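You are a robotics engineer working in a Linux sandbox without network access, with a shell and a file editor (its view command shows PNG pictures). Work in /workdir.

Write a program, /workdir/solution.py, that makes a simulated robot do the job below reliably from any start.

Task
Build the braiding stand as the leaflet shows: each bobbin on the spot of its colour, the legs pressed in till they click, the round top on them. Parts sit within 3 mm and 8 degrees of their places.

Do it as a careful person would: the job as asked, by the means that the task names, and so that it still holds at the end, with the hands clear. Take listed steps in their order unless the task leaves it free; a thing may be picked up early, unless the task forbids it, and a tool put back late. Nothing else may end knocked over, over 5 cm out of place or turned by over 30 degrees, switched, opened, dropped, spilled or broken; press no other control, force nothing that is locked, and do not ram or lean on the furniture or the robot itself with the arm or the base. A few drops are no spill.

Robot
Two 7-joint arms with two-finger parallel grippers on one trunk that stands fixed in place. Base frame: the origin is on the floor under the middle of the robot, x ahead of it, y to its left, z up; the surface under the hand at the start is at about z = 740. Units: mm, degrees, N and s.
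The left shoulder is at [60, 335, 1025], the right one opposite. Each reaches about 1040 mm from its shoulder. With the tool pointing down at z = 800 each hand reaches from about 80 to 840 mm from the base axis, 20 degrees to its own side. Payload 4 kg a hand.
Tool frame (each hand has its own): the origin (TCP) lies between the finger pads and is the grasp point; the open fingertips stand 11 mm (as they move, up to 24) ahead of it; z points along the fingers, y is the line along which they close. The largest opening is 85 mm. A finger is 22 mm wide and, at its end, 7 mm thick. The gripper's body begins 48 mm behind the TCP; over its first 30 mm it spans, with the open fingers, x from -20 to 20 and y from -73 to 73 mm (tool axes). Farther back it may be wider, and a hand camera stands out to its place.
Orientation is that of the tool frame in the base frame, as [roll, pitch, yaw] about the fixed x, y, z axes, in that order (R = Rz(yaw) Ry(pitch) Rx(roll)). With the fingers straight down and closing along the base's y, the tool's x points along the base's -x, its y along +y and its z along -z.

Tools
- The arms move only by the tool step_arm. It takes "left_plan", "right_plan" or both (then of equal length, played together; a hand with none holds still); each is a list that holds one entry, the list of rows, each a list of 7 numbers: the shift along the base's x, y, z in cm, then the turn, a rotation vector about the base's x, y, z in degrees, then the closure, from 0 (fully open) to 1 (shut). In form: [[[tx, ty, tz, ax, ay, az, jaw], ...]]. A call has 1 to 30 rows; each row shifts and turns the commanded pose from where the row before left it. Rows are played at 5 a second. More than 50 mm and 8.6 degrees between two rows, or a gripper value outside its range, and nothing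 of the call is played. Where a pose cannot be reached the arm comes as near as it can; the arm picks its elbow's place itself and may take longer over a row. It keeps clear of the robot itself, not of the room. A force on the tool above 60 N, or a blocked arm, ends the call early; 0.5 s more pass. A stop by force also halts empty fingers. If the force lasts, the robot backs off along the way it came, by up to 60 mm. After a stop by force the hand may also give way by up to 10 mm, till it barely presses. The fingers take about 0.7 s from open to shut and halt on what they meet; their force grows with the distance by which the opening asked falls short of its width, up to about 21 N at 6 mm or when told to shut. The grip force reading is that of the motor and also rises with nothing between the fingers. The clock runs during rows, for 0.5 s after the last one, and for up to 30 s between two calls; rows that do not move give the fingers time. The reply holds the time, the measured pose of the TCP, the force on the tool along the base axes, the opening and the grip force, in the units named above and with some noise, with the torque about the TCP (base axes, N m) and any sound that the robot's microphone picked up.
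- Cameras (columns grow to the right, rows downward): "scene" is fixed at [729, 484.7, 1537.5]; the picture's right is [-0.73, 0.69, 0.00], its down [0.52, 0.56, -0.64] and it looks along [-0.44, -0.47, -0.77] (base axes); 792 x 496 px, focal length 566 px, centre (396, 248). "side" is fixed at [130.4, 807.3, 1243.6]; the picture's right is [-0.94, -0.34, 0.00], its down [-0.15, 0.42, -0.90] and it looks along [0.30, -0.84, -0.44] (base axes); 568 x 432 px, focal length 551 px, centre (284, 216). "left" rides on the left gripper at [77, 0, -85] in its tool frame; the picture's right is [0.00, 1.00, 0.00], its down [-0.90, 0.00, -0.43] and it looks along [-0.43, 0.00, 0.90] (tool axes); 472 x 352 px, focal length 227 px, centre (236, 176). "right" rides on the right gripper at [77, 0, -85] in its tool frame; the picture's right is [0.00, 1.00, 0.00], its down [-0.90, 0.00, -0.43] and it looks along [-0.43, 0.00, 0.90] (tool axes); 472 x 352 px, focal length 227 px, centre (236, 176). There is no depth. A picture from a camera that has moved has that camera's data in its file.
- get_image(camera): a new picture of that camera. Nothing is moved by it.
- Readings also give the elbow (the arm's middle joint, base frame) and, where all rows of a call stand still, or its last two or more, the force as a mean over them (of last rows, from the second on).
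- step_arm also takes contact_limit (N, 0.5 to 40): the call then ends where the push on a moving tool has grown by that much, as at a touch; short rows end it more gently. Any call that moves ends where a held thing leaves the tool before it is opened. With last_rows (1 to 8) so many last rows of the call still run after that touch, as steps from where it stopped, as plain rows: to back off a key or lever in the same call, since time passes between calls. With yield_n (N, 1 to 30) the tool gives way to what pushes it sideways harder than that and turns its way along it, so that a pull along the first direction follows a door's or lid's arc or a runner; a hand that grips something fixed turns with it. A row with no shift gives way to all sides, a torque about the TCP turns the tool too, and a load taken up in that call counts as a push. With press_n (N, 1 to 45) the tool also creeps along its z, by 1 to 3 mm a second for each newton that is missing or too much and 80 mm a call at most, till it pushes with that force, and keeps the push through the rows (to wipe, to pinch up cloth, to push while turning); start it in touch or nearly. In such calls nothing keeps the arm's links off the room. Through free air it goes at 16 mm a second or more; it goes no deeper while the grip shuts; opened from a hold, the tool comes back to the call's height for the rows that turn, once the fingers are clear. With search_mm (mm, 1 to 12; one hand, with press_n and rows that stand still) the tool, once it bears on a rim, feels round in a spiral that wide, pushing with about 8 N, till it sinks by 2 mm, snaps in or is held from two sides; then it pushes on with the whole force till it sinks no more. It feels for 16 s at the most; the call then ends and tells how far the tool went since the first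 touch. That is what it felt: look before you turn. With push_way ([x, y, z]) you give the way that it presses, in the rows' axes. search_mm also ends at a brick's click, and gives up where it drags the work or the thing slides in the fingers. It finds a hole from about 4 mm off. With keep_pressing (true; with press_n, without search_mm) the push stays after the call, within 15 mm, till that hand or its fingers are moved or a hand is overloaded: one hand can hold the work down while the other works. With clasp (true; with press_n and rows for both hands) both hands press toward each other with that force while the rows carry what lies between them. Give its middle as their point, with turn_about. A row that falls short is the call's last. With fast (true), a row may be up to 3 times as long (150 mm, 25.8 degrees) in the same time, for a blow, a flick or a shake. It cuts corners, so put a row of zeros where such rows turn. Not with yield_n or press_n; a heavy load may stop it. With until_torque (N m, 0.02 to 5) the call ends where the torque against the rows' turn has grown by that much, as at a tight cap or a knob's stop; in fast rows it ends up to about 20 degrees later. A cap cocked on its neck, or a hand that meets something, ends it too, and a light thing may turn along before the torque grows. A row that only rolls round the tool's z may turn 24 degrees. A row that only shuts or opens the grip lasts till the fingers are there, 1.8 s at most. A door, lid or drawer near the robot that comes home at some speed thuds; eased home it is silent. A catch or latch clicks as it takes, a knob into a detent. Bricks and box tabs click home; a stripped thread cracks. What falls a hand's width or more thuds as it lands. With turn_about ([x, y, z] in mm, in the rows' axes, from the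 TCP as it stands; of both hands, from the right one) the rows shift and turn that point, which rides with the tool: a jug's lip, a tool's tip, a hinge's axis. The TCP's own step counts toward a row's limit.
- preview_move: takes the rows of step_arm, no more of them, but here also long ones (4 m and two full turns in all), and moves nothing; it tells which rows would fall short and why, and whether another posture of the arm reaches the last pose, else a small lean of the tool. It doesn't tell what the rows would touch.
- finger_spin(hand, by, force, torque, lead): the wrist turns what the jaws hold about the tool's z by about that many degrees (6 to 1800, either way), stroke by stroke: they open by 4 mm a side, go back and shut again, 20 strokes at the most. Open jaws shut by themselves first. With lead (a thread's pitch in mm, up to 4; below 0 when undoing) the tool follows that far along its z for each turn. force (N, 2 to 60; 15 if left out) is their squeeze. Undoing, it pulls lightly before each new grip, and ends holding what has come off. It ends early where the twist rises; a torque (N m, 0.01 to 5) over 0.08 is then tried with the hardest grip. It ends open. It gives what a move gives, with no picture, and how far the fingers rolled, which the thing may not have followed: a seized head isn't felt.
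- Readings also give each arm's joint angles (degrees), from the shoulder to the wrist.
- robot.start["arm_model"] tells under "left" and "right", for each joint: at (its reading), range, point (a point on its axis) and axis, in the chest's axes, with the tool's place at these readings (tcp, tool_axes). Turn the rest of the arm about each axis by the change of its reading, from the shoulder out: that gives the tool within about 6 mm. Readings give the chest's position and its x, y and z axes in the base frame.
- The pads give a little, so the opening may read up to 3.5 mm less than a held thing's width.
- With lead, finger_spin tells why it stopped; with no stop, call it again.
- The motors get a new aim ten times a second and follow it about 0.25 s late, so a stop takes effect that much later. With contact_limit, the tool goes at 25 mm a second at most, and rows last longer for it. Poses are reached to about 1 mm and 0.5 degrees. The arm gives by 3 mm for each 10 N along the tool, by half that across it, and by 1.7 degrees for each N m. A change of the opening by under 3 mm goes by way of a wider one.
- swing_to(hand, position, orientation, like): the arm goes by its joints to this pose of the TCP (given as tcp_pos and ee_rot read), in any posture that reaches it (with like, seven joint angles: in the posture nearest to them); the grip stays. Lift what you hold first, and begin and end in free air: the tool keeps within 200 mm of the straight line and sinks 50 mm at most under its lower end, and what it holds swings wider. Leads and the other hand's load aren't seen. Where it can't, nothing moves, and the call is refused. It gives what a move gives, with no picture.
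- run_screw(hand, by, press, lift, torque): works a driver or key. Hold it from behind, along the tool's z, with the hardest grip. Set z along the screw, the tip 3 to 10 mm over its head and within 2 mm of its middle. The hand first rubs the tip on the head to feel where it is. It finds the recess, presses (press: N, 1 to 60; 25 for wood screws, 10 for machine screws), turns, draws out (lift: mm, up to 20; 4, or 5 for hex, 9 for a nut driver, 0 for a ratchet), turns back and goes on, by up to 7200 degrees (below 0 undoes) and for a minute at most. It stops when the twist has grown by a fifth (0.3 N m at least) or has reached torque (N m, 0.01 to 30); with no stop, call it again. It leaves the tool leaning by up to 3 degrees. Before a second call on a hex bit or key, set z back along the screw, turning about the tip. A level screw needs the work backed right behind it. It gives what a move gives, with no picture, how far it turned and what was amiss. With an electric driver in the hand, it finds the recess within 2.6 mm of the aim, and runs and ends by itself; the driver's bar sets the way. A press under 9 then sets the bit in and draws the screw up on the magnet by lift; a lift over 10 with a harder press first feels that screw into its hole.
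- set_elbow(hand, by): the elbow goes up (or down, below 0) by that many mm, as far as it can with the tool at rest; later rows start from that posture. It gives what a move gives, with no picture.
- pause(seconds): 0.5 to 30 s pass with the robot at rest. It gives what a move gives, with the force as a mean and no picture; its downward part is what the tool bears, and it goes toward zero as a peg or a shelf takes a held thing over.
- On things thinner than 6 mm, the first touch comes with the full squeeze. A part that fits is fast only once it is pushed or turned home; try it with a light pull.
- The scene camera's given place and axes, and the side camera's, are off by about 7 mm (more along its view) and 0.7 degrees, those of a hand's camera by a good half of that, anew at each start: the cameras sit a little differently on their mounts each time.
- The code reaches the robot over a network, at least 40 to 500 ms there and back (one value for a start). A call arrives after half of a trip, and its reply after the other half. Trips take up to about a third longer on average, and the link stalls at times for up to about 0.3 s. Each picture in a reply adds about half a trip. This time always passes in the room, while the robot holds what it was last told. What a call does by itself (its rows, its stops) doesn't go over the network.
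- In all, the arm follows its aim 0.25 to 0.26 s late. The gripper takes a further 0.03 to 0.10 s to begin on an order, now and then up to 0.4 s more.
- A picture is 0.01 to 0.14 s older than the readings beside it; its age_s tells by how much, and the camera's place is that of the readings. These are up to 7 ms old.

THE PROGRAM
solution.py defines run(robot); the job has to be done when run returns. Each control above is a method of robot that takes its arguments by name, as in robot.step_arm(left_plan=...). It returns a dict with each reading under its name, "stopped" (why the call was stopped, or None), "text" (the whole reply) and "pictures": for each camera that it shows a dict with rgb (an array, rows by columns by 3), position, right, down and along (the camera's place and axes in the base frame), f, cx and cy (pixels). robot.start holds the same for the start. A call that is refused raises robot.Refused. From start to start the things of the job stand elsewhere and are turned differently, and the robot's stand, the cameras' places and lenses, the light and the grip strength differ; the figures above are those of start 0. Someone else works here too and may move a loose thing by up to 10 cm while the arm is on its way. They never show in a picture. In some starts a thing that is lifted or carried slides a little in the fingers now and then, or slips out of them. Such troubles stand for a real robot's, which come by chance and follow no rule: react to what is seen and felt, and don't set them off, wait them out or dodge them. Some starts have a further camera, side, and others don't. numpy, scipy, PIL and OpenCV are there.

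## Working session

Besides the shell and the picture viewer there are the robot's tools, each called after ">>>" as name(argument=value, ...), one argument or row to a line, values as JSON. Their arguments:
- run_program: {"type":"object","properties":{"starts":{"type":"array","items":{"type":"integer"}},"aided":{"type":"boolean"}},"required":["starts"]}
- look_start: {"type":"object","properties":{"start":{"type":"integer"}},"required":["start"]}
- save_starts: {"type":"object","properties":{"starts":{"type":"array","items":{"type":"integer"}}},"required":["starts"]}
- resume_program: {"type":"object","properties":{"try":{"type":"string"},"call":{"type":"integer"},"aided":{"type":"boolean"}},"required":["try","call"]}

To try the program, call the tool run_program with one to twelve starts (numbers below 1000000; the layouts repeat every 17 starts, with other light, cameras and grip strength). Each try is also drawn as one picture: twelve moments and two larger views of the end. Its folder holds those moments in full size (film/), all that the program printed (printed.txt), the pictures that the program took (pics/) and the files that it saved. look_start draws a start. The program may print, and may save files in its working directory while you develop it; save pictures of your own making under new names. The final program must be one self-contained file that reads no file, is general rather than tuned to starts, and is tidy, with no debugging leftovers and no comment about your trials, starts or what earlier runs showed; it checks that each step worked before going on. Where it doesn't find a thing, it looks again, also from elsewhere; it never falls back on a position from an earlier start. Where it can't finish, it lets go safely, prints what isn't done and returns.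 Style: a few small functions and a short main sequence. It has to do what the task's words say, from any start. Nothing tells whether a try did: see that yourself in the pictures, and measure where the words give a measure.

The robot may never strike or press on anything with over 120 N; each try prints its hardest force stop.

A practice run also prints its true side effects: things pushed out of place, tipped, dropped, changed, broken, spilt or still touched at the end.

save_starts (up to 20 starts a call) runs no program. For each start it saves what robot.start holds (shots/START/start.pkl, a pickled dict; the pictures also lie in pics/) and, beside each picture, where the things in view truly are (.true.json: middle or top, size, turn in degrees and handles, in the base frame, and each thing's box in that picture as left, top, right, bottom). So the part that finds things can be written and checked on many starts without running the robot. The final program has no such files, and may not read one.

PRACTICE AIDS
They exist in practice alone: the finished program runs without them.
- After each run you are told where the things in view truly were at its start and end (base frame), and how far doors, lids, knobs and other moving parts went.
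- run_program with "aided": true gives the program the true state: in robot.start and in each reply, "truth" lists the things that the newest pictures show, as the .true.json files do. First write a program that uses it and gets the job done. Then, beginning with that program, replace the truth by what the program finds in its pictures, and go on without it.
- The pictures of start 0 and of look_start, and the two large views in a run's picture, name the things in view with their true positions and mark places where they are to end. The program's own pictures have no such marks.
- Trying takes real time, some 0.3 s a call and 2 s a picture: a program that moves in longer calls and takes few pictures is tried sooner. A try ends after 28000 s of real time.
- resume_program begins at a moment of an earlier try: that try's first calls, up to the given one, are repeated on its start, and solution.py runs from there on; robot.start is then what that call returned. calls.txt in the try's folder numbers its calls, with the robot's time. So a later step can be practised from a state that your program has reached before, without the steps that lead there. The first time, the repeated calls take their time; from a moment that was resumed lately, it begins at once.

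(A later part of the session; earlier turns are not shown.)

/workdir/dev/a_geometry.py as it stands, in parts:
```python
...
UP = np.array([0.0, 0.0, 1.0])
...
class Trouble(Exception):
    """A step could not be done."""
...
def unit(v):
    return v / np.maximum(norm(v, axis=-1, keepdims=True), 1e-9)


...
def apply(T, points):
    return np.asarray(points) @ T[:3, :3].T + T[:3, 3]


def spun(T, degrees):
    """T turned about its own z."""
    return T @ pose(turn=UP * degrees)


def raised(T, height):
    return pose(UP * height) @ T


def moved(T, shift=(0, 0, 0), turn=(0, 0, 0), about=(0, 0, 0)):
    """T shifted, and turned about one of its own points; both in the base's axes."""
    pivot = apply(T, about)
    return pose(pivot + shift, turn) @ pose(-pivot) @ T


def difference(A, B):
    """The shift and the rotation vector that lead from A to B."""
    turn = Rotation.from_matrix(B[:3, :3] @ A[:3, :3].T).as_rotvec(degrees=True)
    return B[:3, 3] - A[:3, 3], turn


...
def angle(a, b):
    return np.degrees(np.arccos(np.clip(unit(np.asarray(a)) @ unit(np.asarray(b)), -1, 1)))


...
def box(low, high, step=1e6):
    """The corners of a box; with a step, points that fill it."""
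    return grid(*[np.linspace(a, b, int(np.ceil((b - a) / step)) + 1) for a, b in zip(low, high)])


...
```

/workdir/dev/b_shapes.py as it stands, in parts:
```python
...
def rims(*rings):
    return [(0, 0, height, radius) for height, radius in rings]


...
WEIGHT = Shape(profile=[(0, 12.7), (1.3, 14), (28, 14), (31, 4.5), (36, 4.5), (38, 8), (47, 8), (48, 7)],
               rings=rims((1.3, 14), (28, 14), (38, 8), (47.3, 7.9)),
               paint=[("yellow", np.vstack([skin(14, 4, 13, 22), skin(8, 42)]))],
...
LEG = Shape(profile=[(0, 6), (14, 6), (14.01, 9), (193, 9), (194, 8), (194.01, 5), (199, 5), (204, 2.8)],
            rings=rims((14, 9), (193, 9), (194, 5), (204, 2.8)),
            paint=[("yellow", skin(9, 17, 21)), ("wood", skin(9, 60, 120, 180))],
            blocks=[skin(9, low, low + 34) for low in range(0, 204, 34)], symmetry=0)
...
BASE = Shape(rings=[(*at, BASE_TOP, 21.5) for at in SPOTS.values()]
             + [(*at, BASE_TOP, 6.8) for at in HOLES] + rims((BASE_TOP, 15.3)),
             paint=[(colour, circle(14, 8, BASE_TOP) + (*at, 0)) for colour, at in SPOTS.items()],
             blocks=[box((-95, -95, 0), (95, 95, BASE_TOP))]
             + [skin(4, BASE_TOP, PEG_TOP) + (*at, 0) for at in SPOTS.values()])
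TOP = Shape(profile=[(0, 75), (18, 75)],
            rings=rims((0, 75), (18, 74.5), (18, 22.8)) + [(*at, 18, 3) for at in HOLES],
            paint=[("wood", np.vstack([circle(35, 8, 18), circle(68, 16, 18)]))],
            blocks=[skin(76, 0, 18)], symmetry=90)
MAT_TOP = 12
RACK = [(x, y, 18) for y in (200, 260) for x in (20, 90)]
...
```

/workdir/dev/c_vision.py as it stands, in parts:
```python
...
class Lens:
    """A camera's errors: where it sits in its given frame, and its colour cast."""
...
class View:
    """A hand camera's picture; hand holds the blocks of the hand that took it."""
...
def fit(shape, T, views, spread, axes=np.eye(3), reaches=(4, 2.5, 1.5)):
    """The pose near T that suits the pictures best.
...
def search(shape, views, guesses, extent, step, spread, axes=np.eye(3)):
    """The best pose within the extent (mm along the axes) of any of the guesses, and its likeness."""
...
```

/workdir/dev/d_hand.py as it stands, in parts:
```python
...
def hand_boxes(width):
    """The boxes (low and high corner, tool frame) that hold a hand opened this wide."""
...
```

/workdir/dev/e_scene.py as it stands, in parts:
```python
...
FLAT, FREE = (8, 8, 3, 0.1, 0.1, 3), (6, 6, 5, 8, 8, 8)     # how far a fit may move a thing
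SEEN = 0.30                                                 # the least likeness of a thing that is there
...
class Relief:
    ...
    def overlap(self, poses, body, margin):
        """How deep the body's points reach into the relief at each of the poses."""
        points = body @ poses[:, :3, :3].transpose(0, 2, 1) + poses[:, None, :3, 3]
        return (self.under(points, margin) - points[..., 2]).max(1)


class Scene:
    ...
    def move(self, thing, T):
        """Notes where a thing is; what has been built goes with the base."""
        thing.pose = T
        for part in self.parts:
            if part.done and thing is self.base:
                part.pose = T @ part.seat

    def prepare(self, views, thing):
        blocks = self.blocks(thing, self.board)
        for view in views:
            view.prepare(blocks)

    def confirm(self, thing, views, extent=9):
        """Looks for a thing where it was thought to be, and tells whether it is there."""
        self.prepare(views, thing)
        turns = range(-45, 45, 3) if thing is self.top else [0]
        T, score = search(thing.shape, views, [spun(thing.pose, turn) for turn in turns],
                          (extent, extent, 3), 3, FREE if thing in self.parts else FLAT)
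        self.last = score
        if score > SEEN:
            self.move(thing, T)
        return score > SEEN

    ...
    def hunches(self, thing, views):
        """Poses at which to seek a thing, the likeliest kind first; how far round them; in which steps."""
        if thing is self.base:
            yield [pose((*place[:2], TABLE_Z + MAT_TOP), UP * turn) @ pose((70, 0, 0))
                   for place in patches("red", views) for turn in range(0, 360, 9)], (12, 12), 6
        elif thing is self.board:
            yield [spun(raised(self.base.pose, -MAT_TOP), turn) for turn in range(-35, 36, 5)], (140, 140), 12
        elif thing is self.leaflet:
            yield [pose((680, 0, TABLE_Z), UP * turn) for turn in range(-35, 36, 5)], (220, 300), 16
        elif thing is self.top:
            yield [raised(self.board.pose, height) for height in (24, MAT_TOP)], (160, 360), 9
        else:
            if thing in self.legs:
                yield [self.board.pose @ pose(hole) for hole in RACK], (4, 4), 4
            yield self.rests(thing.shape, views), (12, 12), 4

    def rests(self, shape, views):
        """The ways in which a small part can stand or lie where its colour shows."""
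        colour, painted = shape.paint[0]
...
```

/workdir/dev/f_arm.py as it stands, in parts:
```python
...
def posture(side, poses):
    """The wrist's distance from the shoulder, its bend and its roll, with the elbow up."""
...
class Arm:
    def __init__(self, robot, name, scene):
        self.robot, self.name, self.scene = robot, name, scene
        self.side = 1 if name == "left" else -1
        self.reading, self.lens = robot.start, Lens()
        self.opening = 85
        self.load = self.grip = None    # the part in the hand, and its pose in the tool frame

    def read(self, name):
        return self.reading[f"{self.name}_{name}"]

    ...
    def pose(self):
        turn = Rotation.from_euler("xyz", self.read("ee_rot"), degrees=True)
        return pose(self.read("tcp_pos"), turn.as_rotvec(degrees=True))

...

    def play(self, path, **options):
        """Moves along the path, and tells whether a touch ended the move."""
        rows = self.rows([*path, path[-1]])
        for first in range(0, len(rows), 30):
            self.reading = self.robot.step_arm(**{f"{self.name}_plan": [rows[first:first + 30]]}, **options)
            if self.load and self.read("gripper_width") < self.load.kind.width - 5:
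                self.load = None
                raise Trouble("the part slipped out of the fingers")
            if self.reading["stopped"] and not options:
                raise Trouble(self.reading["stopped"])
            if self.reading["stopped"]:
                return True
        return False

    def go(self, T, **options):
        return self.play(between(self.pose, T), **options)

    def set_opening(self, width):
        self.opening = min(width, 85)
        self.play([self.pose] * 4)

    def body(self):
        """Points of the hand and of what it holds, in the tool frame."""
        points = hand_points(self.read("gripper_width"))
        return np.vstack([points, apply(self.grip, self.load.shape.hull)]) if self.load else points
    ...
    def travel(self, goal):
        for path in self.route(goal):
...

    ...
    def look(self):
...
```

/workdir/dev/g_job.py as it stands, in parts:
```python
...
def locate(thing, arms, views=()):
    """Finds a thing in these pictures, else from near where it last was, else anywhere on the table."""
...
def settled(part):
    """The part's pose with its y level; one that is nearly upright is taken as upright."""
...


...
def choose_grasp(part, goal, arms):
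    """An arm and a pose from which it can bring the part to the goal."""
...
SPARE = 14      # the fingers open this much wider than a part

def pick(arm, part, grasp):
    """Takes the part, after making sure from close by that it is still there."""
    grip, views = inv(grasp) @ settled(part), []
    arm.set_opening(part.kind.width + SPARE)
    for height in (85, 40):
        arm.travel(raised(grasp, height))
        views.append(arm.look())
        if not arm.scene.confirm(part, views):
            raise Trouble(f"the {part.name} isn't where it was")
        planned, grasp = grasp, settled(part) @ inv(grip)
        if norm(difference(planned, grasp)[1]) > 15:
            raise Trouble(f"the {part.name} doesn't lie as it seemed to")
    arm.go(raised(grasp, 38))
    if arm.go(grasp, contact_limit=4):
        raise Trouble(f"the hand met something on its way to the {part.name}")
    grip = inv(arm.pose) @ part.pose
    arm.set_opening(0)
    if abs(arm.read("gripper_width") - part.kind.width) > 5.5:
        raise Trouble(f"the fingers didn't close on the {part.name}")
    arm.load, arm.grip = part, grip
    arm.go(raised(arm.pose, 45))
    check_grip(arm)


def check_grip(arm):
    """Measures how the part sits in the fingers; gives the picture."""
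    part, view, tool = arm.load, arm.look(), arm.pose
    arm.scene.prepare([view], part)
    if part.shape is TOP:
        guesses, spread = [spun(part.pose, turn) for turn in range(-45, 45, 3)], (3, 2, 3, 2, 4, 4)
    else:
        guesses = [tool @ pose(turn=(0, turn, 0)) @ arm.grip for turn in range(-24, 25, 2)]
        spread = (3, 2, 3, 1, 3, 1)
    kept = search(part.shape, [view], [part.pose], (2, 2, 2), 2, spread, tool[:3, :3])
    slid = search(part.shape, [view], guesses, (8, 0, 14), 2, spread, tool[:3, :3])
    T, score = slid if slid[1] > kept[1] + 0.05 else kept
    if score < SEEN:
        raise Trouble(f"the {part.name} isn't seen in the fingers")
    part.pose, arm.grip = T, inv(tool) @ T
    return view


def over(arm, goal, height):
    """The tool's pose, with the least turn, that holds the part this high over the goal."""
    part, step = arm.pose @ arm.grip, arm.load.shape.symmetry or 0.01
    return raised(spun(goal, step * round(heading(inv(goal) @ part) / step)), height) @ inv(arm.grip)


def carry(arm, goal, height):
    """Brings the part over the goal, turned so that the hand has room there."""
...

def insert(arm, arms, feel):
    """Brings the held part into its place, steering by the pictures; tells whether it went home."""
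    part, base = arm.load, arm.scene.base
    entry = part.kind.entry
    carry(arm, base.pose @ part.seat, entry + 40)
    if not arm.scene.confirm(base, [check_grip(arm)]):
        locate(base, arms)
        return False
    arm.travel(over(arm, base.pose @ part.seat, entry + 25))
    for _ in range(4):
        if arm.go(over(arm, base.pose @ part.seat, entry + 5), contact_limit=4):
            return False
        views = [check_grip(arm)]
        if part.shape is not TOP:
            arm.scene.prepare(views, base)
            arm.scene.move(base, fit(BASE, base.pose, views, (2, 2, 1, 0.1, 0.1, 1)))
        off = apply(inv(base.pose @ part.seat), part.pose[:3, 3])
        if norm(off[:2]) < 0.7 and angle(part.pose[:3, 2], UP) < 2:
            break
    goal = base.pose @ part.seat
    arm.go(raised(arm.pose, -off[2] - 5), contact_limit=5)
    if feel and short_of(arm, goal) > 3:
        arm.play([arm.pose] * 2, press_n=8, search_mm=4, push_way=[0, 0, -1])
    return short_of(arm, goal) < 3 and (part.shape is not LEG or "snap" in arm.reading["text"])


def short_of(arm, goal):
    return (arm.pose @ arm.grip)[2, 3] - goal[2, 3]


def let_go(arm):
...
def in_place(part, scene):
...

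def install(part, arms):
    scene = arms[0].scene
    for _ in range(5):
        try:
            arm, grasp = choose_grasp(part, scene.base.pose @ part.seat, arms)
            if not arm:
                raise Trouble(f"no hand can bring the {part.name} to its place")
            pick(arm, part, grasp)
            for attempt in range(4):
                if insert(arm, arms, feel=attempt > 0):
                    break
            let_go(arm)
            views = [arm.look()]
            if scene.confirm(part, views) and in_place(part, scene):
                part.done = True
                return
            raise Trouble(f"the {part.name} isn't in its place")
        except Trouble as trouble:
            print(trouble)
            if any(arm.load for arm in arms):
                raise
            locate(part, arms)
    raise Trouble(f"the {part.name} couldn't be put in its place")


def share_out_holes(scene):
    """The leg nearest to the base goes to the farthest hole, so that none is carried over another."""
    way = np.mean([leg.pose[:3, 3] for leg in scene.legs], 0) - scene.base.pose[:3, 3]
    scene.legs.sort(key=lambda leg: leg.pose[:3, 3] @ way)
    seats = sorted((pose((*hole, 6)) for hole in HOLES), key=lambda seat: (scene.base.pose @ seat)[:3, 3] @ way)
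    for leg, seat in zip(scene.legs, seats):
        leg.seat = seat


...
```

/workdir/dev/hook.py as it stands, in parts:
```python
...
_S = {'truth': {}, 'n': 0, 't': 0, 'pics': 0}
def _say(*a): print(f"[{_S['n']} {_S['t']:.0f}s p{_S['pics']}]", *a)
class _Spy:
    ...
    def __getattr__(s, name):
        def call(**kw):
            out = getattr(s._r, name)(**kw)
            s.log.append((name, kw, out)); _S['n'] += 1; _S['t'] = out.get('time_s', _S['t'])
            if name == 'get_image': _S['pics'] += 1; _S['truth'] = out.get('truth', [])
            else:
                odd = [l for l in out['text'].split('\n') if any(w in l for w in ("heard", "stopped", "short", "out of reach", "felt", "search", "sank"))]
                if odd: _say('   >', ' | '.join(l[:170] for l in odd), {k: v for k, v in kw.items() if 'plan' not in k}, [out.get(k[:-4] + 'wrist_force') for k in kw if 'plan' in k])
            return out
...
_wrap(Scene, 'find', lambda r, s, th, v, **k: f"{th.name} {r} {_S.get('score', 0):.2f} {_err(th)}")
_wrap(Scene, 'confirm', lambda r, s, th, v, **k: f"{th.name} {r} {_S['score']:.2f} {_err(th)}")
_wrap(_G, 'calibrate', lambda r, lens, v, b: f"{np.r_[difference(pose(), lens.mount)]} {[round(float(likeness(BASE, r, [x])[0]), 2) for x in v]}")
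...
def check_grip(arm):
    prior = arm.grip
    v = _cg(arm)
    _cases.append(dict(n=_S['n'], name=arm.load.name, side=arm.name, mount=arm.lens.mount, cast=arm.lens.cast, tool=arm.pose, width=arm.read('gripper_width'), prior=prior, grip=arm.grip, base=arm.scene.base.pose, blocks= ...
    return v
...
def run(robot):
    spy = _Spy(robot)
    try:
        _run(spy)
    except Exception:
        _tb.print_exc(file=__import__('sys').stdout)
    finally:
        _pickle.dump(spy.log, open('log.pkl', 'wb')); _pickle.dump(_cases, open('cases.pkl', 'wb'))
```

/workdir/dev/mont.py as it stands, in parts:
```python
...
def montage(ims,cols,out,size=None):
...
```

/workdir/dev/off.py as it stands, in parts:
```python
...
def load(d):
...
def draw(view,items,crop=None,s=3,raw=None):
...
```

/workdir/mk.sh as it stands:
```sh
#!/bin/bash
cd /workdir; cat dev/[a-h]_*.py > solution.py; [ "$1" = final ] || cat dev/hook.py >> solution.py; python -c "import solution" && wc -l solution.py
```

>>> run_program(
  starts=[0,7],
  aided=true,
)

```text
start 0: the program ran to its end; ended at 223 s after 105 calls; force stops 0; side effects: none; picture: runs/010_start0/film.png
truly, at the start (base frame, mm): round braiding top middle [455.0, -240.0, 773.0], turned -90.0 degrees; red silk bobbin middle [313.0, -333.0, 771.0], turned -21.0 degrees; blue silk bobbin middle [286.0, 162.0, 771.0], turned -75.0 degrees; yellow silk bobbin middle [297.0, 332.0, 771.0], turned -45.0 degrees; green silk bobbin middle [259.0, -205.0, 771.0], turned -33.0 degrees; brass counterweight middle [257.0, -52.0, 776.0], turned -10.0 degrees; stand leg middle [410.0, 265.0, 860.0], turned -90.0 degrees; stand leg middle [410.0, 205.0, 860.0], turned -90.0 degrees; stand leg middle [480.0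, 265.0, 860.0], turned -90.0 degrees; stand leg middle [480.0, 205.0, 860.0], turned -90.0 degrees; braiding stand base middle [410.0, 5.0, 773.0], turned -90.0 degrees; braiding stand board middle [390.0, 5.0, 756.0], turned -90.0 degrees; braiding stand leaflet middle [677.0, 83.0, 873.0], turned -92.0 degrees
truly, at the end (base frame, mm): round braiding top middle [455.0, -240.0, 773.0], turned -90.0 degrees; red silk bobbin middle [313.0, -333.0, 771.0], turned -21.0 degrees; blue silk bobbin middle [286.0, 162.0, 771.0], turned -75.0 degrees; yellow silk bobbin middle [297.0, 332.0, 771.0], turned -45.0 degrees; green silk bobbin middle [259.0, -205.0, 771.0], turned -33.0 degrees; brass counterweight middle [410.0, 4.0, 788.0], turned 73.0 degrees; stand leg middle [410.0, 265.0, 860.0], turned -90.0 degrees; stand leg middle [410.0, 205.0, 860.0], turned -90.0 degrees; stand leg middle [480.0, 265.0, 860.0], turned -90.0 degrees; stand leg middle [480.0, 205.0, 860.0], turned -90.0 degrees
  30.7] 
[59 133s p20] check_grip 0.57/0.57 w 27.7 grip [ 1.  -0.2 34.4] axis [-1.6  0.4] at [410.9   4.7 836. ] tilt 0.4/1 err [ 0.9  2.7 -2. ] off [ 0.3 -0.1 47.7] 
[59 133s p20] confirm base True 0.87 at [410.5   5.8 774.2] tilt 0.1/0 err [0.5 0.8 1.2] 
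[62 137s p21] check_grip 0.58/0.55 w 27.7 grip [ 1.2 -0.1 34.2] axis [-1.6  0.3] at [410.8   5.7 802.7] tilt 0.6/2 err [ 0.8  2.7 -1.3] off [ 0.5  0.1 13.4] 
[63 140s p21]    > stopped in row 1 (left hand): the force on the tool changed by as much as was asked; the commanded pose now lies on the row's line, as far along as the tool got {'contact_limit': 5} [[-0.3, 1.8, 0.9]]
[63 140s p21] insert False short 3.7 
[67 144s p22] check_grip 0.69/0.69 w 27.7 grip [ 1.9  0.3 34.9] axis [-1.8  0.3] at [409.9   5.7 836.7] tilt 0.2/1 err [-1.1  2.7 -1.3] off [-0.5 -0.2 47.8] 
[67 144s p22] confirm base True 0.86 at [409.8   5.4 773.7] tilt 0.1/0 err [-0.2  0.4  0.7] 
[70 148s p23] check_grip 0.76/0.77 w 27.7 grip [ 1.7  0.3 34.8] axis [-2.2  0.2] at [410.6   6.  801.9] tilt 0.5/1 err [-0.4  3.  -2.1] off [ 0.8  0.3 13.2] 
[72 150s p24] check_grip 0.69/0.69 w 27.7 grip [ 1.4  0.4 35.2] axis [-2.4  0.2] at [409.5   4.7 802. ] tilt 0.6/2 err [-0.5  2.7 -2. ] off [-0.1 -0.9 13. ] 
[74 153s p25] check_grip 0.71/0.71 w 27.7 grip [ 1.2  0.2 35.2] axis [-2.5  0.3] at [410.1   5.9 801.8] tilt 0.1/2 err [-0.9  2.9 -2.2] off [ 0.3  0.2 12.8] 
[75 155s p25]    > stopped in row 1 (left hand): the force on the tool changed by as much as was asked; the commanded pose now lies on the row's line, as far along as the tool got {'contact_limit': 5} [[-0.8, -0.5, -1.0]]
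[76 158s p25]    > stopped in row 2 (left hand): it sank and bears again, or is held from two sides; the commanded pose is now the measured one {'press_n': 8, 'search_mm': 4, 'push_way': [0, 0, -1]} [[0.0, -0.1, -0.8]]
[76 158s p25] insert True short -3.1 
[79 162s p26] confirm counterweight True 0.67 at [409.2   7.  784.5] tilt 1.0/0 err [-0.8  3.  -3.5] 
the counterweight isn't in its place
[87 180s p30] find counterweight False 0.22 at [409.2   7.  784.5] tilt 1.0/0 err [-0.8  3.  -3.5] 
[95 196s p34] find counterweight False 0.15 at [409.2   7.  784.5] tilt 1.0/0 err [-0.8  3.  -3.5] 
[104 215s p38] find counterweight False 0.16 at [409.2   7.  784.5] tilt 1.0/0 err [-0.8  3.  -3.5] (4s)
the counterweight is nowhere to be seen
not done: ['counterweight', 'red bobbin', 'green bobbin', 'yellow bobbin', 'blue bobbin', 'leg 1', 'leg 2', 'leg 3', 'leg 4', 'round top']

start 7: the program ran to its end; ended at 181 s after 93 calls; force stops 0; side effects: none; picture: runs/010_start7/film.png
truly, at the start (base frame, mm): round braiding top middle [455.0, -290.0, 773.0], turned -90.0 degrees; red silk bobbin middle [378.0, -399.0, 771.0], turned -78.0 degrees; blue silk bobbin middle [325.0, 281.0, 771.0], turned -26.0 degrees; yellow silk bobbin middle [440.0, 301.0, 771.0], turned -179.0 degrees; green silk bobbin middle [332.0, -185.0, 771.0], turned 36.0 degrees; brass counterweight middle [268.0, -141.0, 776.0], turned -72.0 degrees; stand leg middle [410.0, 215.0, 860.0], turned -90.0 degrees; stand leg middle [410.0, 155.0, 860.0], turned -90.0 degrees; stand leg middle [480.0, 215.0, 860.0], turned -90.0 degrees; stand leg middle [480.0, 155.0, 860.0], turned -90.0 degrees; braiding stand leaflet middle [683.0, 9.0, 873.0], turned -86.0 degrees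; braiding stand base middle [410.0, -45.0, 773.0], turned -90.0 degrees; braiding stand board middle [390.0, -45.0, 756.0], turned -90.0 degrees
truly, at the end (base frame, mm): round braiding top middle [455.0, -290.0, 773.0], turned -90.0 degrees; red silk bobbin middle [378.0, -399.0, 771.0], turned -78.0 degrees; blue silk bobbin middle [325.0, 281.0, 771.0], turned -26.0 degrees; yellow silk bobbin middle [440.0, 301.0, 771.0], turned -179.0 degrees; green silk bobbin middle [332.0, -185.0, 771.0], turned 36.0 degrees; brass counterweight middle [410.0, -45.0, 788.0], turned -25.0 degrees; stand leg middle [410.0, 215.0, 860.0], turned -90.0 degrees; stand leg middle [410.0, 155.0, 860.0], turned -90.0 degrees; stand leg middle [480.0, 215.0, 860.0], turned -90.0 degrees; stand leg middle [480.0, 155.0, 860.0], turned -90.0 degrees
4 100s p17] confirm counterweight True 0.74 at [ 268.7 -141.5  772.5] tilt 0.4/0 err [ 0.7 -0.5 -3.5] 
[47 103s p18] confirm counterweight True 0.75 at [ 269.3 -141.4  771.7] tilt 0.8/0 err [ 1.3 -0.4 -4.3] 
[52 111s p19] check_grip 0.65/0.64 w 28.2 grip [-0.6 -0.5 33.4] axis [-1.  -0.2] at [ 270.1 -142.1  817.5] tilt 1.1/0 err [ 2.1 -0.1 -3.5] off [-139.8  -97.1   29.7] 
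[55 114s p20] check_grip 0.52/0.54 w 28.2 grip [-0.5 -0.1 34.4] axis [-1.  -0.3] at [409.1 -45.  834.7] tilt 0.3/1 err [ 1.1  2.  -4.3] off [-0.2  0.1 46.7] 
[55 114s p20] confirm base True 0.89 at [409.6 -45.5 772.7] tilt 0.1/0 err [-0.4 -0.5 -0.3] 
[58 118s p21] check_grip 0.62/0.62 w 28.2 grip [-1.2 -0.4 35.3] axis [-1.2 -0.4] at [409.1 -45.  800.6] tilt 0.5/1 err [ 2.1  2.  -5.4] off [-0.6  0.3 12.9] 
[60 120s p22] check_grip 0.64/0.61 w 28.2 grip [-0.3  0.2 34.1] axis [-1.2 -0.5] at [409.5 -46.  802.1] tilt 0.1/1 err [ 1.5  1.  -3.9] off [-0.5 -0.3 14.1] 
[62 122s p23] check_grip 0.68/0.69 w 28.2 grip [-0.8  0.1 34.6] axis [-1.1 -0.4] at [410.2 -44.7 800. ] tilt 0.2/1 err [ 1.2  2.3 -4. ] off [ 0.6  0.6 12. ] 
[64 123s p24] check_grip 0.68/0.63 w 28.2 grip [-0.3 -0.4 34.3] axis [-1.1 -0.4] at [409.7 -46.4 802.1] tilt 0.2/1 err [ 1.7  0.6 -3.9] off [ 0.1 -0.9 14. ] 
[65 126s p24]    > stopped in row 1 (left hand): the force on the tool changed by as much as was asked; the commanded pose now lies on the row's line, as far along as the tool got {'contact_limit': 5} [[0.7, 0.9, -1.3]]
[65 126s p24] insert True short 2.8 
[68 129s p25] confirm counterweight True 0.61 at [408.7 -46.9 790.5] tilt 3.2/0 err [-1.3 -1.9  2.5] 
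the counterweight isn't in its place
[77 150s p29] find counterweight True 0.69 at [410.3 -45.8 789.5] tilt 0.2/0 err [ 0.3 -0.8  1.5] 
[80 157s p29] choose_grasp ===== counterweight left [410.3 -45.8 799.5] z [  0.   0. -10.] posture [524.3  45.9  57.6] 
[83 164s p30] confirm counterweight True 0.72 at [409.5 -45.9 788. ] tilt 3.1/0 err [-0.5 -0.9  0. ] 
[86 167s p31] confirm counterweight True 0.76 at [409.8 -44.8 785. ] tilt 3.5/0 err [-0.2  0.2 -3. ] 
the part slipped out of the fingers
[91 175s p31]    > stopped in row 1 (left hand): the held thing left the tool; the commanded pose is now the measured one {} [[-0.1, -0.2, 2.3]]
stopped in row 1 (left hand): the held thing left the tool; the commanded pose is now the measured one
not done: ['counterweight', 'red bobbin', 'green bobbin', 'yellow bobbin', 'blue bobbin', 'leg 1', 'leg 2', 'leg 3', 'leg 4', 'round top']
```

```bash
cd /workdir && cat > dev/calls.py <<'E'
import pickle,sys,numpy as np
np.set_printoptions(suppress=True,linewidth=200,precision=1)
L=pickle.load(open(f'/workdir/runs/{sys.argv[1]}/log.pkl','rb'))
for i in range(int(sys.argv[2]),min(len(L),int(sys.argv[3])+1)):
    n,kw,o=L[i]
    if n=='step_arm':
        h=[k for k in kw if 'plan' in k][0][:-5]; r=np.array(kw[h+'_plan'][0])
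        print(i,h[0],len(r),'d',r[:,:3].sum(0)*10,r[:,3:6].sum(0),'jaw',r[-1,6].round(2),{k:v for k,v in kw.items() if 'plan' not in k},'->',o[h+'_tcp_pos'],'F',o[h+'_wrist_force'],'w',o[h+'_gripper_width'],o[h+'_finger_force'],'t',o['time_s'],(o['stopped'] or '')[:70],[l for l in o['text'].split('\n') if 'heard' in l])
    elif n=='get_image': print(i,'image',[(t['name'][:9],t['centre'],t['tilt']) for t in o.get('truth',[]) if len(sys.argv)>4 and sys.argv[4] in t['name']])
    else: print(i,n,o['text'][:100])
E
python dev/calls.py 010_start7 84 93 weight
cat > dev/case.py <<'E'
exec(open('/workdir/dev/off.py').read())
def cases(run):
    L=pickle.load(open(f'/workdir/runs/{run}/log.pkl','rb')); C=pickle.load(open(f'/workdir/runs/{run}/cases.pkl','rb'))
    S=Scene()
    for c in C:
        o=L[c['n']][2]; c['pic']=o['pictures'][c['side']]; c['truth']=o.get('truth',[]); c['shape']=[p for p in S.parts if p.name==c['name']][0].shape
        c['view']=View(c['pic'],Lens(c['mount'],c['cast']),[apply(c['tool'],box(*b)) for b in hand_boxes(c['width'])[:7]])
    return C
E
cat > tmp/m.py <<'E'
exec(open('/workdir/dev/case.py').read())
ims=[]
for run in ('010_start0','010_start7'):
    C=cases(run)
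    for c in C[:3]:
        im=draw(c['view'],[(c['shape'],c['tool']@c['grip'])],crop=60,s=5,raw=c['pic']); ims.append(im)
montage(ims,3,'tmp/a.png')
E
python tmp/m.py
```

```text
84 l 3 d [ -0.7  -0.2 -23.1] [-0.2 -0.  -0.1] jaw 0.51 {} -> [409.2, -45.8, 860.8] F [0.8, 0.3, 0.1] w 41.9 0.1 t 165.6  []
85 l 2 d [  0.3  -0.1 -22.8] [-0.1  0.1  0.4] jaw 0.51 {} -> [408.8, -45.7, 838.4] F [0.3, 0.5, 0.0] w 41.9 0.1 t 166.8  []
86 image [('brass cou', [410.0, -45.0, 788.0], 0)]
87 l 2 d [ 1.   0.9 -5.4] [-0.1  0.1 -0.1] jaw 0.51 {} -> [410.0, -44.8, 832.4] F [0.5, 0.3, -0.9] w 41.9 0.0 t 168.5  []
88 l 2 d [ -0.2   0.  -37.4] [ 0.3 -0.2 -0.1] jaw 0.51 {'contact_limit': 4} -> [410.9, -44.7, 794.9] F [-0.2, 0.0, 0.3] w 41.9 0.0 t 171.0  []
89 l 4 d [0. 0. 0.] [0. 0. 0.] jaw 1.0 {} -> [410.9, -44.7, 795.5] F [-0.9, 0.3, 1.0] w 27.5 41.1 t 173.0  []
90 l 3 d [ 0.  0. 45.] [0. 0. 0.] jaw 1.0 {} -> [410.3, -45.2, 840.0] F [-0.7, -0.8, 0.7] w 0.1 23.6 t 174.4  []
91 l 2 d [ 0.  0. 30.] [0. 0. 0.] jaw 1.0 {} -> [411.6, -46.2, 842.3] F [-0.1, -0.2, 2.3] w 0.1 24.3 t 175.3 stopped in row 1 (left hand): the held thing left the tool; the comman []
92 l 2 d [ 0.   0.  27.7] [-0.  0.  0.] jaw 1.0 {} -> [410.1, -45.2, 867.9] F [-0.2, -0.2, -0.4] w 0.1 24.2 t 176.6  []
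93 l 18 d [-80.1 545.2 232.1] [-0.4  0.1 98.2] jaw 1.0 {} -> [329.8, 501.2, 1098.7] F [0.2, 0.6, -0.7] w 0.1 23.9 t 180.9  []
```

View /workdir/tmp/a.png

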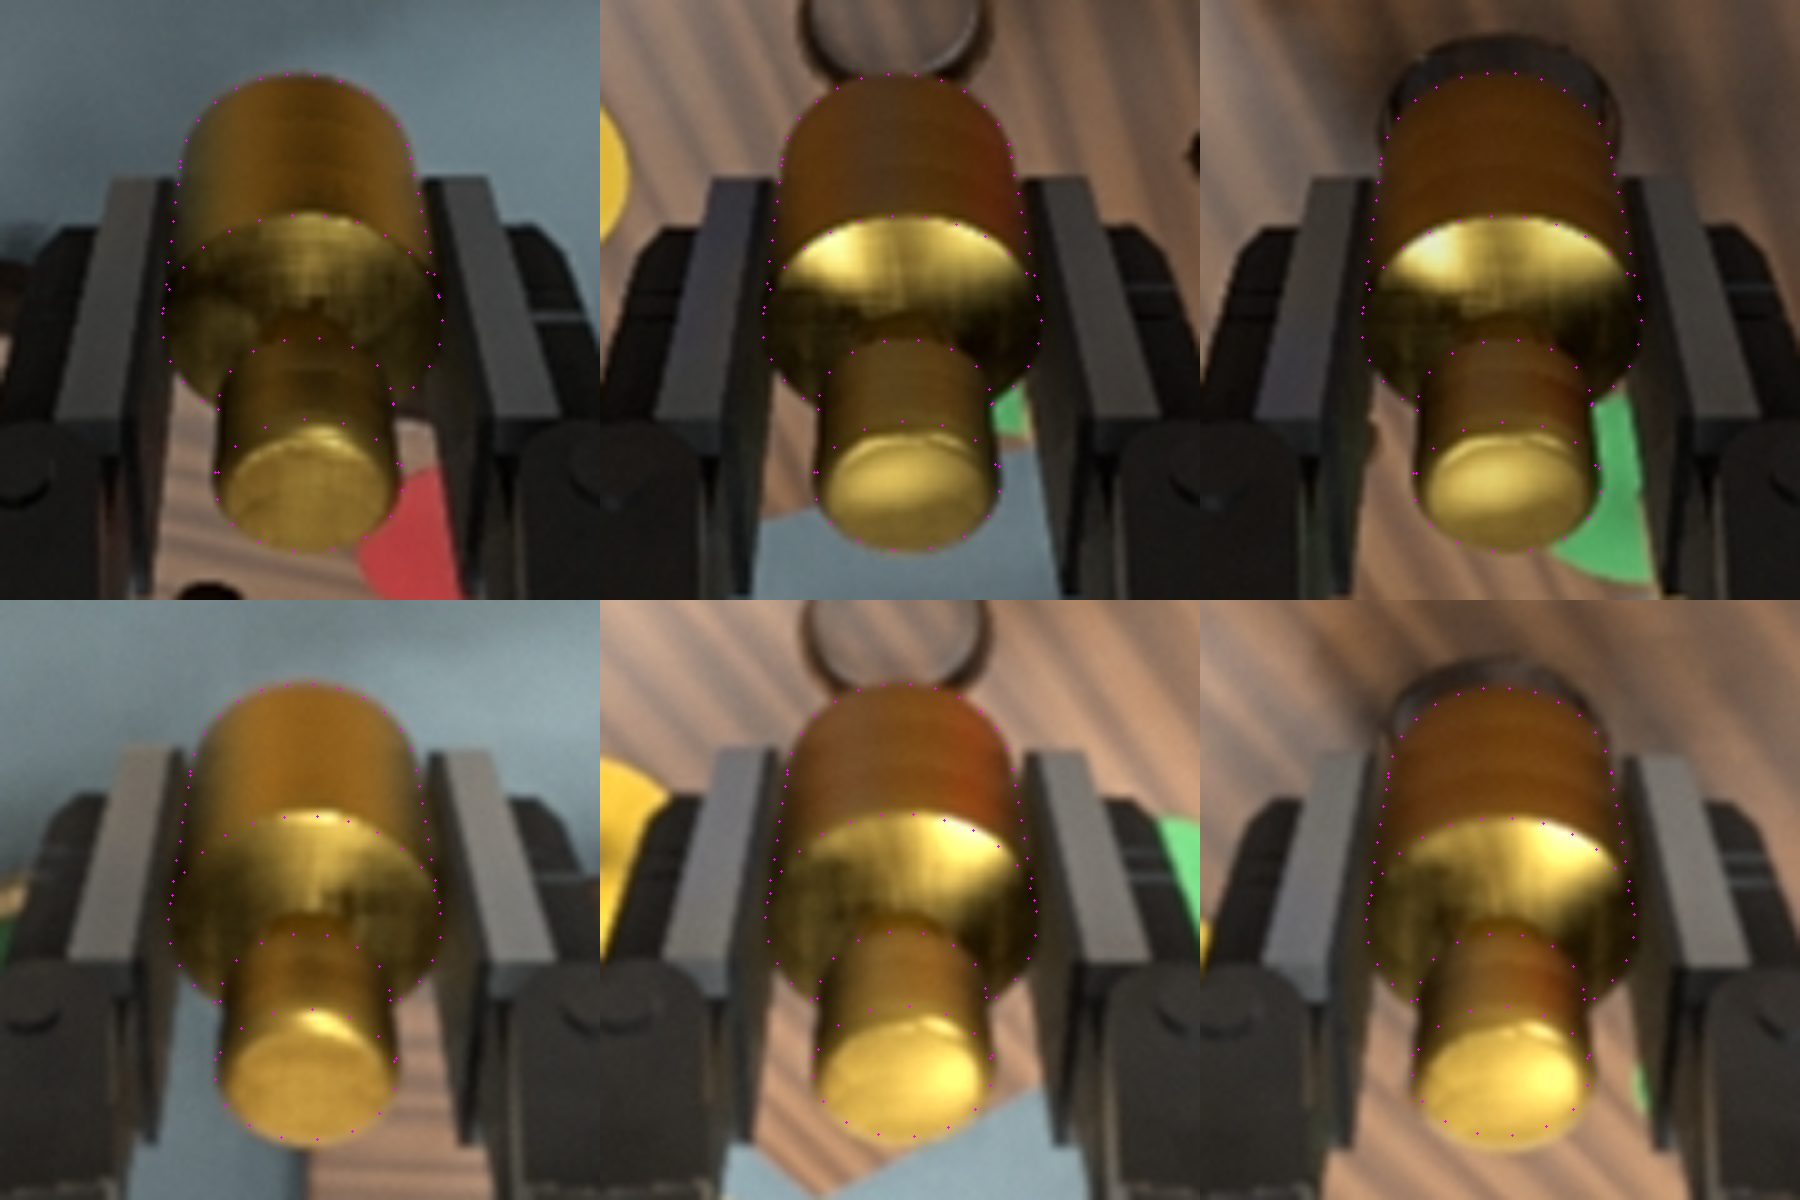

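```bash
cd /workdir && python - <<'E'
b=open('dev/b_shapes.py').read()
b=b.replace("rings=rims((1.3, 14), (28, 14), (38, 8), (47.3, 7.9))","rings=rims((1.3, 14), (28, 14), (38, 8), (48, 7.2))")
open('dev/b_shapes.py','w').write(b)

f=open('dev/f_arm.py').read()
i,j=f.index('    def play('),f.index('    def go(')
f=f[:i]+'''    def play(self, path, **options):
        """Moves along the path, and tells whether a touch ended the move."""
        rows = self.rows([*path, path[-1]])
        for first in range(0, len(rows), 30):
            self.send(rows[first:first + 30], **options)
            if self.load and self.read("gripper_width") < self.load.kind.width - 6:
                self.lose()
            if self.reading["stopped"] and not options:
                raise Trouble(self.reading["stopped"])
            if self.reading["stopped"]:
                return True
        return False

    def send(self, rows, **options):
        self.reading = self.robot.step_arm(**{f"{self.name}_plan": [rows]}, **options)
        if self.load and "left the tool" in self.reading["text"]:
            self.lose()

    def lose(self):
        part, self.load = self.load, None
        part.pose = self.pose @ self.grip
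        raise Trouble(f"the {part.name} slipped out of the fingers")

'''+f[j:]
f=f.replace("        self.play([self.pose] * 4)","        self.send(self.rows([self.pose] * 5))")
f=f.replace('''        self.load = self.grip = None    # the part in the hand, and its pose in the tool frame''','''        self.load = None                    # the part in the hand
        self.grip = self.grasped = None     # its pose in the tool frame: as last seen, as grasped''')
open('dev/f_arm.py','w').write(f)

e=open('dev/e_scene.py').read()
e=e.replace("def confirm(self, thing, views, extent=9):","def confirm(self, thing, views, extent=(9, 9, 3), spread=None):")
e=e.replace('''                          (extent, extent, 3), 3, FREE if thing in self.parts else FLAT)
        self.last = score
''','''                          extent, 3, spread or (FREE if thing in self.parts else FLAT))
''').replace("                self.last = score\n","")
e=e.replace('''            yield [raised(self.board.pose, height) for height in (24, MAT_TOP)], (160, 360), 9
        else:
            if thing in self.legs:
                yield [self.board.pose @ pose(hole) for hole in RACK], (4, 4), 4
            yield self.rests(thing.shape, views), (12, 12), 4
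''','''            yield [raised(self.board.pose, height) for height in (24, MAT_TOP)], (160, 360), 9
            yield [self.base.pose @ thing.seat], (20, 20), 4
        else:
            holes = [self.board.pose @ pose(hole) for hole in RACK if thing in self.legs]
            yield holes, (4, 4), 4
            seat = [] if thing.seat is None else [self.base.pose @ thing.seat]
            yield seat + self.rests(thing.shape, views), (12, 12), 4
''')
open('dev/e_scene.py','w').write(e)

g=open('dev/g_job.py').read()
i,j=g.index('def pick('),g.index('def over(')
g=g[:i]+'''def pick(arm, part, grasp):
    """Takes the part, after measuring it anew from two close places."""
    arm.set_opening(part.kind.width + SPARE)
    relief, body, grip = arm.scene.relief(), arm.body(), inv(grasp) @ settled(part)
    aside = np.array([raised(grasp, 70) @ pose((0, y, 0)) for y in (-70, 70)])
    lifts = np.maximum(relief.overlap(aside, body, 14) + 20, 0)
    best = np.argmin(lifts + posture(arm.side, aside)[0] / 4)
    arm.travel(raised(aside[best], lifts[best]))
    views = [arm.look()]
    if arm.scene.confirm(part, views):
        arm.travel(raised(grasp, 50))
        views.append(arm.look())
    if not arm.scene.confirm(part, views):
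        raise Trouble(f"the {part.name} isn't where it was")
    planned, grasp = grasp, settled(part) @ inv(grip)
    if norm(difference(planned, grasp)[1]) > 15:
        raise Trouble(f"the {part.name} doesn't lie as it seemed to")
    arm.go(raised(grasp, 40))
    if arm.go(grasp, contact_limit=4):
        raise Trouble(f"the hand met something on its way to the {part.name}")
    grip = inv(arm.pose) @ (part.pose if part.shape is TOP else settled(part))
    arm.set_opening(0)
    if abs(arm.read("gripper_width") - part.kind.width) > 5.5:
        raise Trouble(f"the fingers didn't close on the {part.name}")
    arm.load, arm.grip, arm.grasped = part, grip, grip
    arm.go(raised(arm.pose, 45))
    check_grip(arm)


def check_grip(arm):
    """Measures how the part sits in the fingers; gives the picture.

    One picture tells little of the distance, so that stays as grasped unless the part has slid.
    """
    part, view, tool = arm.load, arm.look(), arm.pose
    arm.scene.prepare([view], part)
    held = tool @ arm.grasped
    if part.shape is TOP:
        axes, spread = tool[:3, :3], (3, 2, 3, 2, 4, 4)
        guesses = [spun(held, turn) for turn in range(-45, 45, 3)]
    else:
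        ray = unit(apply(held, part.shape.middle) - view.eye)
        axes, spread = np.transpose([np.cross(tool[:3, 1], ray), tool[:3, 1], ray]), (2, 2, 0.3, 1, 2, 1)
        guesses = [tool @ pose(turn=(0, turn, 0)) @ arm.grasped for turn in range(-24, 25, 2)]
    T, score = search(part.shape, [view], [held], (2, 2, 0), 2, spread, axes)
    slid, slid_score = search(part.shape, [view], guesses, (8, 0, 14), 2, (3, 2, 3, 1, 3, 1), tool[:3, :3])
    if slid_score > score + 0.12:
        T, score, arm.grasped = slid, slid_score, inv(tool) @ slid
    if score < SEEN:
        raise Trouble(f"the {part.name} isn't seen in the fingers")
    part.pose, arm.grip = T, inv(tool) @ T
    return view


'''+g[j:]
i,j=g.index('def insert('),g.index('def short_of(')
g=g[:i]+'''def insert(arm, arms):
    """Brings the held part into its place, steering by the pictures; tells whether it went home."""
    part, base = arm.load, arm.scene.base
    entry = part.kind.entry
    carry(arm, base.pose @ part.seat, entry + 40)
    if not arm.scene.confirm(base, [check_grip(arm)]):
        locate(base, arms)
        return False
    arm.travel(over(arm, base.pose @ part.seat, entry + 25))
    for share in (1, 0.8, 0.6, 0.6):
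        shift, turn = difference(arm.pose, over(arm, base.pose @ part.seat, entry + 5))
        if arm.go(moved(arm.pose, share * shift, share * turn), contact_limit=4):
            return False
        views = [check_grip(arm)]
        if part.shape is not TOP:
            arm.scene.prepare(views, base)
            arm.scene.move(base, fit(BASE, base.pose, views, (2, 2, 1, 0.1, 0.1, 1)))
        off = apply(inv(base.pose @ part.seat), part.pose[:3, 3])
        if norm(off[:2]) < 0.9 and angle(part.pose[:3, 2], UP) < 2:
            break
    goal = base.pose @ part.seat
    arm.go(raised(arm.pose, -off[2] - 6), contact_limit=9)
    if short_of(arm, goal) > 3:
        arm.play([arm.pose] * 2, press_n=8, search_mm=4, push_way=[0, 0, -1])
    return short_of(arm, goal) < 3 and (part.shape is not LEG or "snap" in arm.reading["text"])


'''+g[j:]
i,j=g.index('def install('),g.index('def share_out_holes(')
g=g[:i]+'''def install(part, arms):
    scene = arms[0].scene
    for _ in range(5):
        try:
            arm, grasp = choose_grasp(part, scene.base.pose @ part.seat, arms)
            if not arm:
                raise Trouble(f"no hand can bring the {part.name} to its place")
            pick(arm, part, grasp)
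            any(insert(arm, arms) for _ in range(4))
            let_go(arm)
            views = [arm.look()]
            scene.confirm(scene.base, views, (3, 3, 0))
            if not (scene.confirm(part, views, (3, 3, 0), (3, 3, 0.3, 3, 3, 3)) and in_place(part, scene)):
                raise Trouble(f"the {part.name} doesn't seem to be in its place")
        except Trouble as trouble:
            print(trouble)
            if any(arm.load for arm in arms):
                raise
            for arm in arms:
                if arm.opening == 0:
                    arm.set_opening(part.kind.width + SPARE)
            locate(part, arms)
        if in_place(part, scene):
            part.done = True
            return
    raise Trouble(f"the {part.name} couldn't be put in its place")


'''+g[j:]
open('dev/g_job.py','w').write(g)
h=open('dev/hook.py').read()
h=h.replace("lambda r, s, th, v, **k: f\"{th.name} {r} {_S['score']","lambda r, s, th, v, *a, **k: f\"{th.name} {r} {_S['score']").replace("prior = arm.grip","prior = arm.grasped")
h=h.replace("""        _pickle.dump(spy.log""","""        for _ in range(30): print('.' * 99)
        _pickle.dump(spy.log""") if False else h
# keep the trace out of the tool's reply: write it to a file
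h=h.replace('''def _say(*a): print(f"[{_S['n']} {_S['t']:.0f}s p{_S['pics']}]", *a)''','''_trace = []
_print = print
def _say(*a): _trace.append(' '.join(map(str, (f"[{_S['n']} {_S['t']:.0f}s p{_S['pics']}]", *a))))
def print(*a): _say('PRINT', *a); _print(*a)''')
h=h.replace("        _tb.print_exc(file=__import__('sys').stdout)","        print(_tb.format_exc())")
h=h.replace("        _pickle.dump(spy.log","        open('trace.txt', 'w').write('\\n'.join(_trace) + '\\n')\n        _pickle.dump(spy.log")
h=h.replace("' | '.join(l[:170] for l in odd)","' | '.join(l.split('; the commanded')[0].replace('the force on the tool changed by as much as was asked', 'touch')[:170] for l in odd)")
open('dev/hook.py','w').write(h)
E
./mk.sh
```

```text
1065 solution.py
```

>>> run_program(
  starts=[0,7],
  aided=true,
)

```text
start 0: the program ran to its end; ended at 628 s after 373 calls; force stops 0; side effects: none; picture: runs/011_start0/film.png
truly, at the start (base frame, mm): round braiding top middle [455.0, -240.0, 773.0], turned -90.0 degrees; red silk bobbin middle [313.0, -333.0, 771.0], turned -21.0 degrees; blue silk bobbin middle [286.0, 162.0, 771.0], turned -75.0 degrees; yellow silk bobbin middle [297.0, 332.0, 771.0], turned -45.0 degrees; green silk bobbin middle [259.0, -205.0, 771.0], turned -33.0 degrees; brass counterweight middle [257.0, -52.0, 776.0], turned -10.0 degrees; stand leg middle [410.0, 265.0, 860.0], turned -90.0 degrees; stand leg middle [410.0, 205.0, 860.0], turned -90.0 degrees; stand leg middle [480.0, 265.0, 860.0], turned -90.0 degrees; stand leg middle [480.0, 205.0, 860.0], turned -90.0 degrees; braiding stand base middle [410.0, 5.0, 773.0], turned -90.0 degrees; braiding stand board middle [390.0, 5.0, 756.0], turned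 -90.0 degrees; braiding stand leaflet middle [677.0, 83.0, 873.0], turned -92.0 degrees
truly, at the end (base frame, mm): round braiding top middle [410.0, 5.0, 961.0], turned -90.0 degrees; red silk bobbin middle [340.0, 5.0, 791.0], turned -66.0 degrees; blue silk bobbin middle [410.0, -66.0, 791.0], turned -120.0 degrees; yellow silk bobbin middle [480.0, 4.0, 791.0], turned -89.0 degrees; green silk bobbin middle [410.0, 74.0, 791.0], turned 27.0 degrees; brass counterweight middle [410.0, 5.0, 788.0], turned 35.0 degrees; stand leg middle [368.0, 47.0, 860.0], turned -120.0 degrees; stand leg middle [368.0, -37.0, 860.0], turned -120.0 degrees; stand leg middle [452.0, 47.0, 860.0], turned -119.0 degrees; stand leg middle [452.0, -37.0, 860.0], turned -120.0 degrees
the round top doesn't seem to be in its place
the round top doesn't seem to be in its place
not done: []

start 7: the program ran to its end; ended at 230 s after 129 calls; force stops 0; side effects: braid bobbin yellow is still touched; picture: runs/011_start7/film.png
truly, at the start (base frame, mm): round braiding top middle [455.0, -290.0, 773.0], turned -90.0 degrees; red silk bobbin middle [378.0, -399.0, 771.0], turned -78.0 degrees; blue silk bobbin middle [325.0, 281.0, 771.0], turned -26.0 degrees; yellow silk bobbin middle [440.0, 301.0, 771.0], turned -179.0 degrees; green silk bobbin middle [332.0, -185.0, 771.0], turned 36.0 degrees; brass counterweight middle [268.0, -141.0, 776.0], turned -72.0 degrees; stand leg middle [410.0, 215.0, 860.0], turned -90.0 degrees; stand leg middle [410.0, 155.0, 860.0], turned -90.0 degrees; stand leg middle [480.0, 215.0, 860.0], turned -90.0 degrees; stand leg middle [480.0, 155.0, 860.0], turned -90.0 degrees; braiding stand leaflet middle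 [683.0, 9.0, 873.0], turned -86.0 degrees; braiding stand base middle [410.0, -45.0, 773.0], turned -90.0 degrees; braiding stand board middle [390.0, -45.0, 756.0], turned -90.0 degrees
truly, at the end (base frame, mm): round braiding top middle [455.0, -290.0, 773.0], turned -90.0 degrees; red silk bobbin middle [340.0, -45.0, 791.0], turned -33.0 degrees; blue silk bobbin middle [325.0, 281.0, 771.0], turned -26.0 degrees; yellow silk bobbin middle [439.0, 301.0, 941.0], turned -178.0 degrees; green silk bobbin middle [410.0, 25.0, 791.0], turned 82.0 degrees; brass counterweight middle [410.0, -46.0, 788.0], turned -28.0 degrees; stand leg middle [410.0, 215.0, 860.0], turned -90.0 degrees; stand leg middle [410.0, 155.0, 860.0], turned -90.0 degrees; stand leg middle [480.0, 215.0, 860.0], turned -90.0 degrees; stand leg middle [480.0, 155.0, 860.0], turned -90.0 degrees; braiding stand board middle [390.0, -45.0, 756.0], turned -90.0 degrees; braiding stand base middle [410.0, -45.0, 773.0], turned -90.0 degrees; braiding stand leaflet middle [683.0, 9.0, 873.0], turned -86.0 degrees
Traceback (most recent call last):
  File "solution.py", line 1060, in run
    _run(spy)
    ~~~~^^^^^
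  File "solution.py", line 994, in run
    install(part, arms)
    ~~~~~~~^^^^^^^^^^^^
  File "solution.py", line 958, in install
    any(insert(arm, arms) for _ in range(4))
    ~~~^^^^^^^^^^^^^^^^^^^^^^^^^^^^^^^^^^^^^
  File "solution.py", line 958, in <genexpr>
    any(insert(arm, arms) for _ in range(4))
        ~~~~~~^^^^^^^^^^^
  File "solution.py", line 1036, in g
    r = f(*a, **k)
  File "solution.py", line 911, in insert
    carry(arm, base.pose @ part.seat, entry + 40)
    ~~~~~^^^^^^^^^^^^^^^^^^^^^^^^^^^^^^^^^^^^^^^^
  File "solution.py", line 904, in carry
    arm.travel(raised(end, height))
    ~~~~~~~~~~^^^^^^^^^^^^^^^^^^^^^
  File "solution.py", line 683, in travel
    self.play([self.pose, *path[1:]])
    ~~~~~~~~~^^^^^^^^^^^^^^^^^^^^^^^^
  File "solution.py", line 628, in play
    self.send(rows[first:first + 30], **options)
    ~~~~~~~~~^^^^^^^^^^^^^^^^^^^^^^^^^^^^^^^^^^^
  File "solution.py", line 638, in send
    self.reading = self.robot.step_arm(**{f"{self.name}_plan": [rows]}, **options)
                   ~~~~~~~~~~~~~~~~~~~^^^^^^^^^^^^^^^^^^^^^^^^^^^^^^^^^^^^^^^^^^^^
  File "solution.py", line 1015, in call
    out = getattr(s._r, name)(**kw)
Refused: row 1 steps farther than a row can; nothing moved
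```

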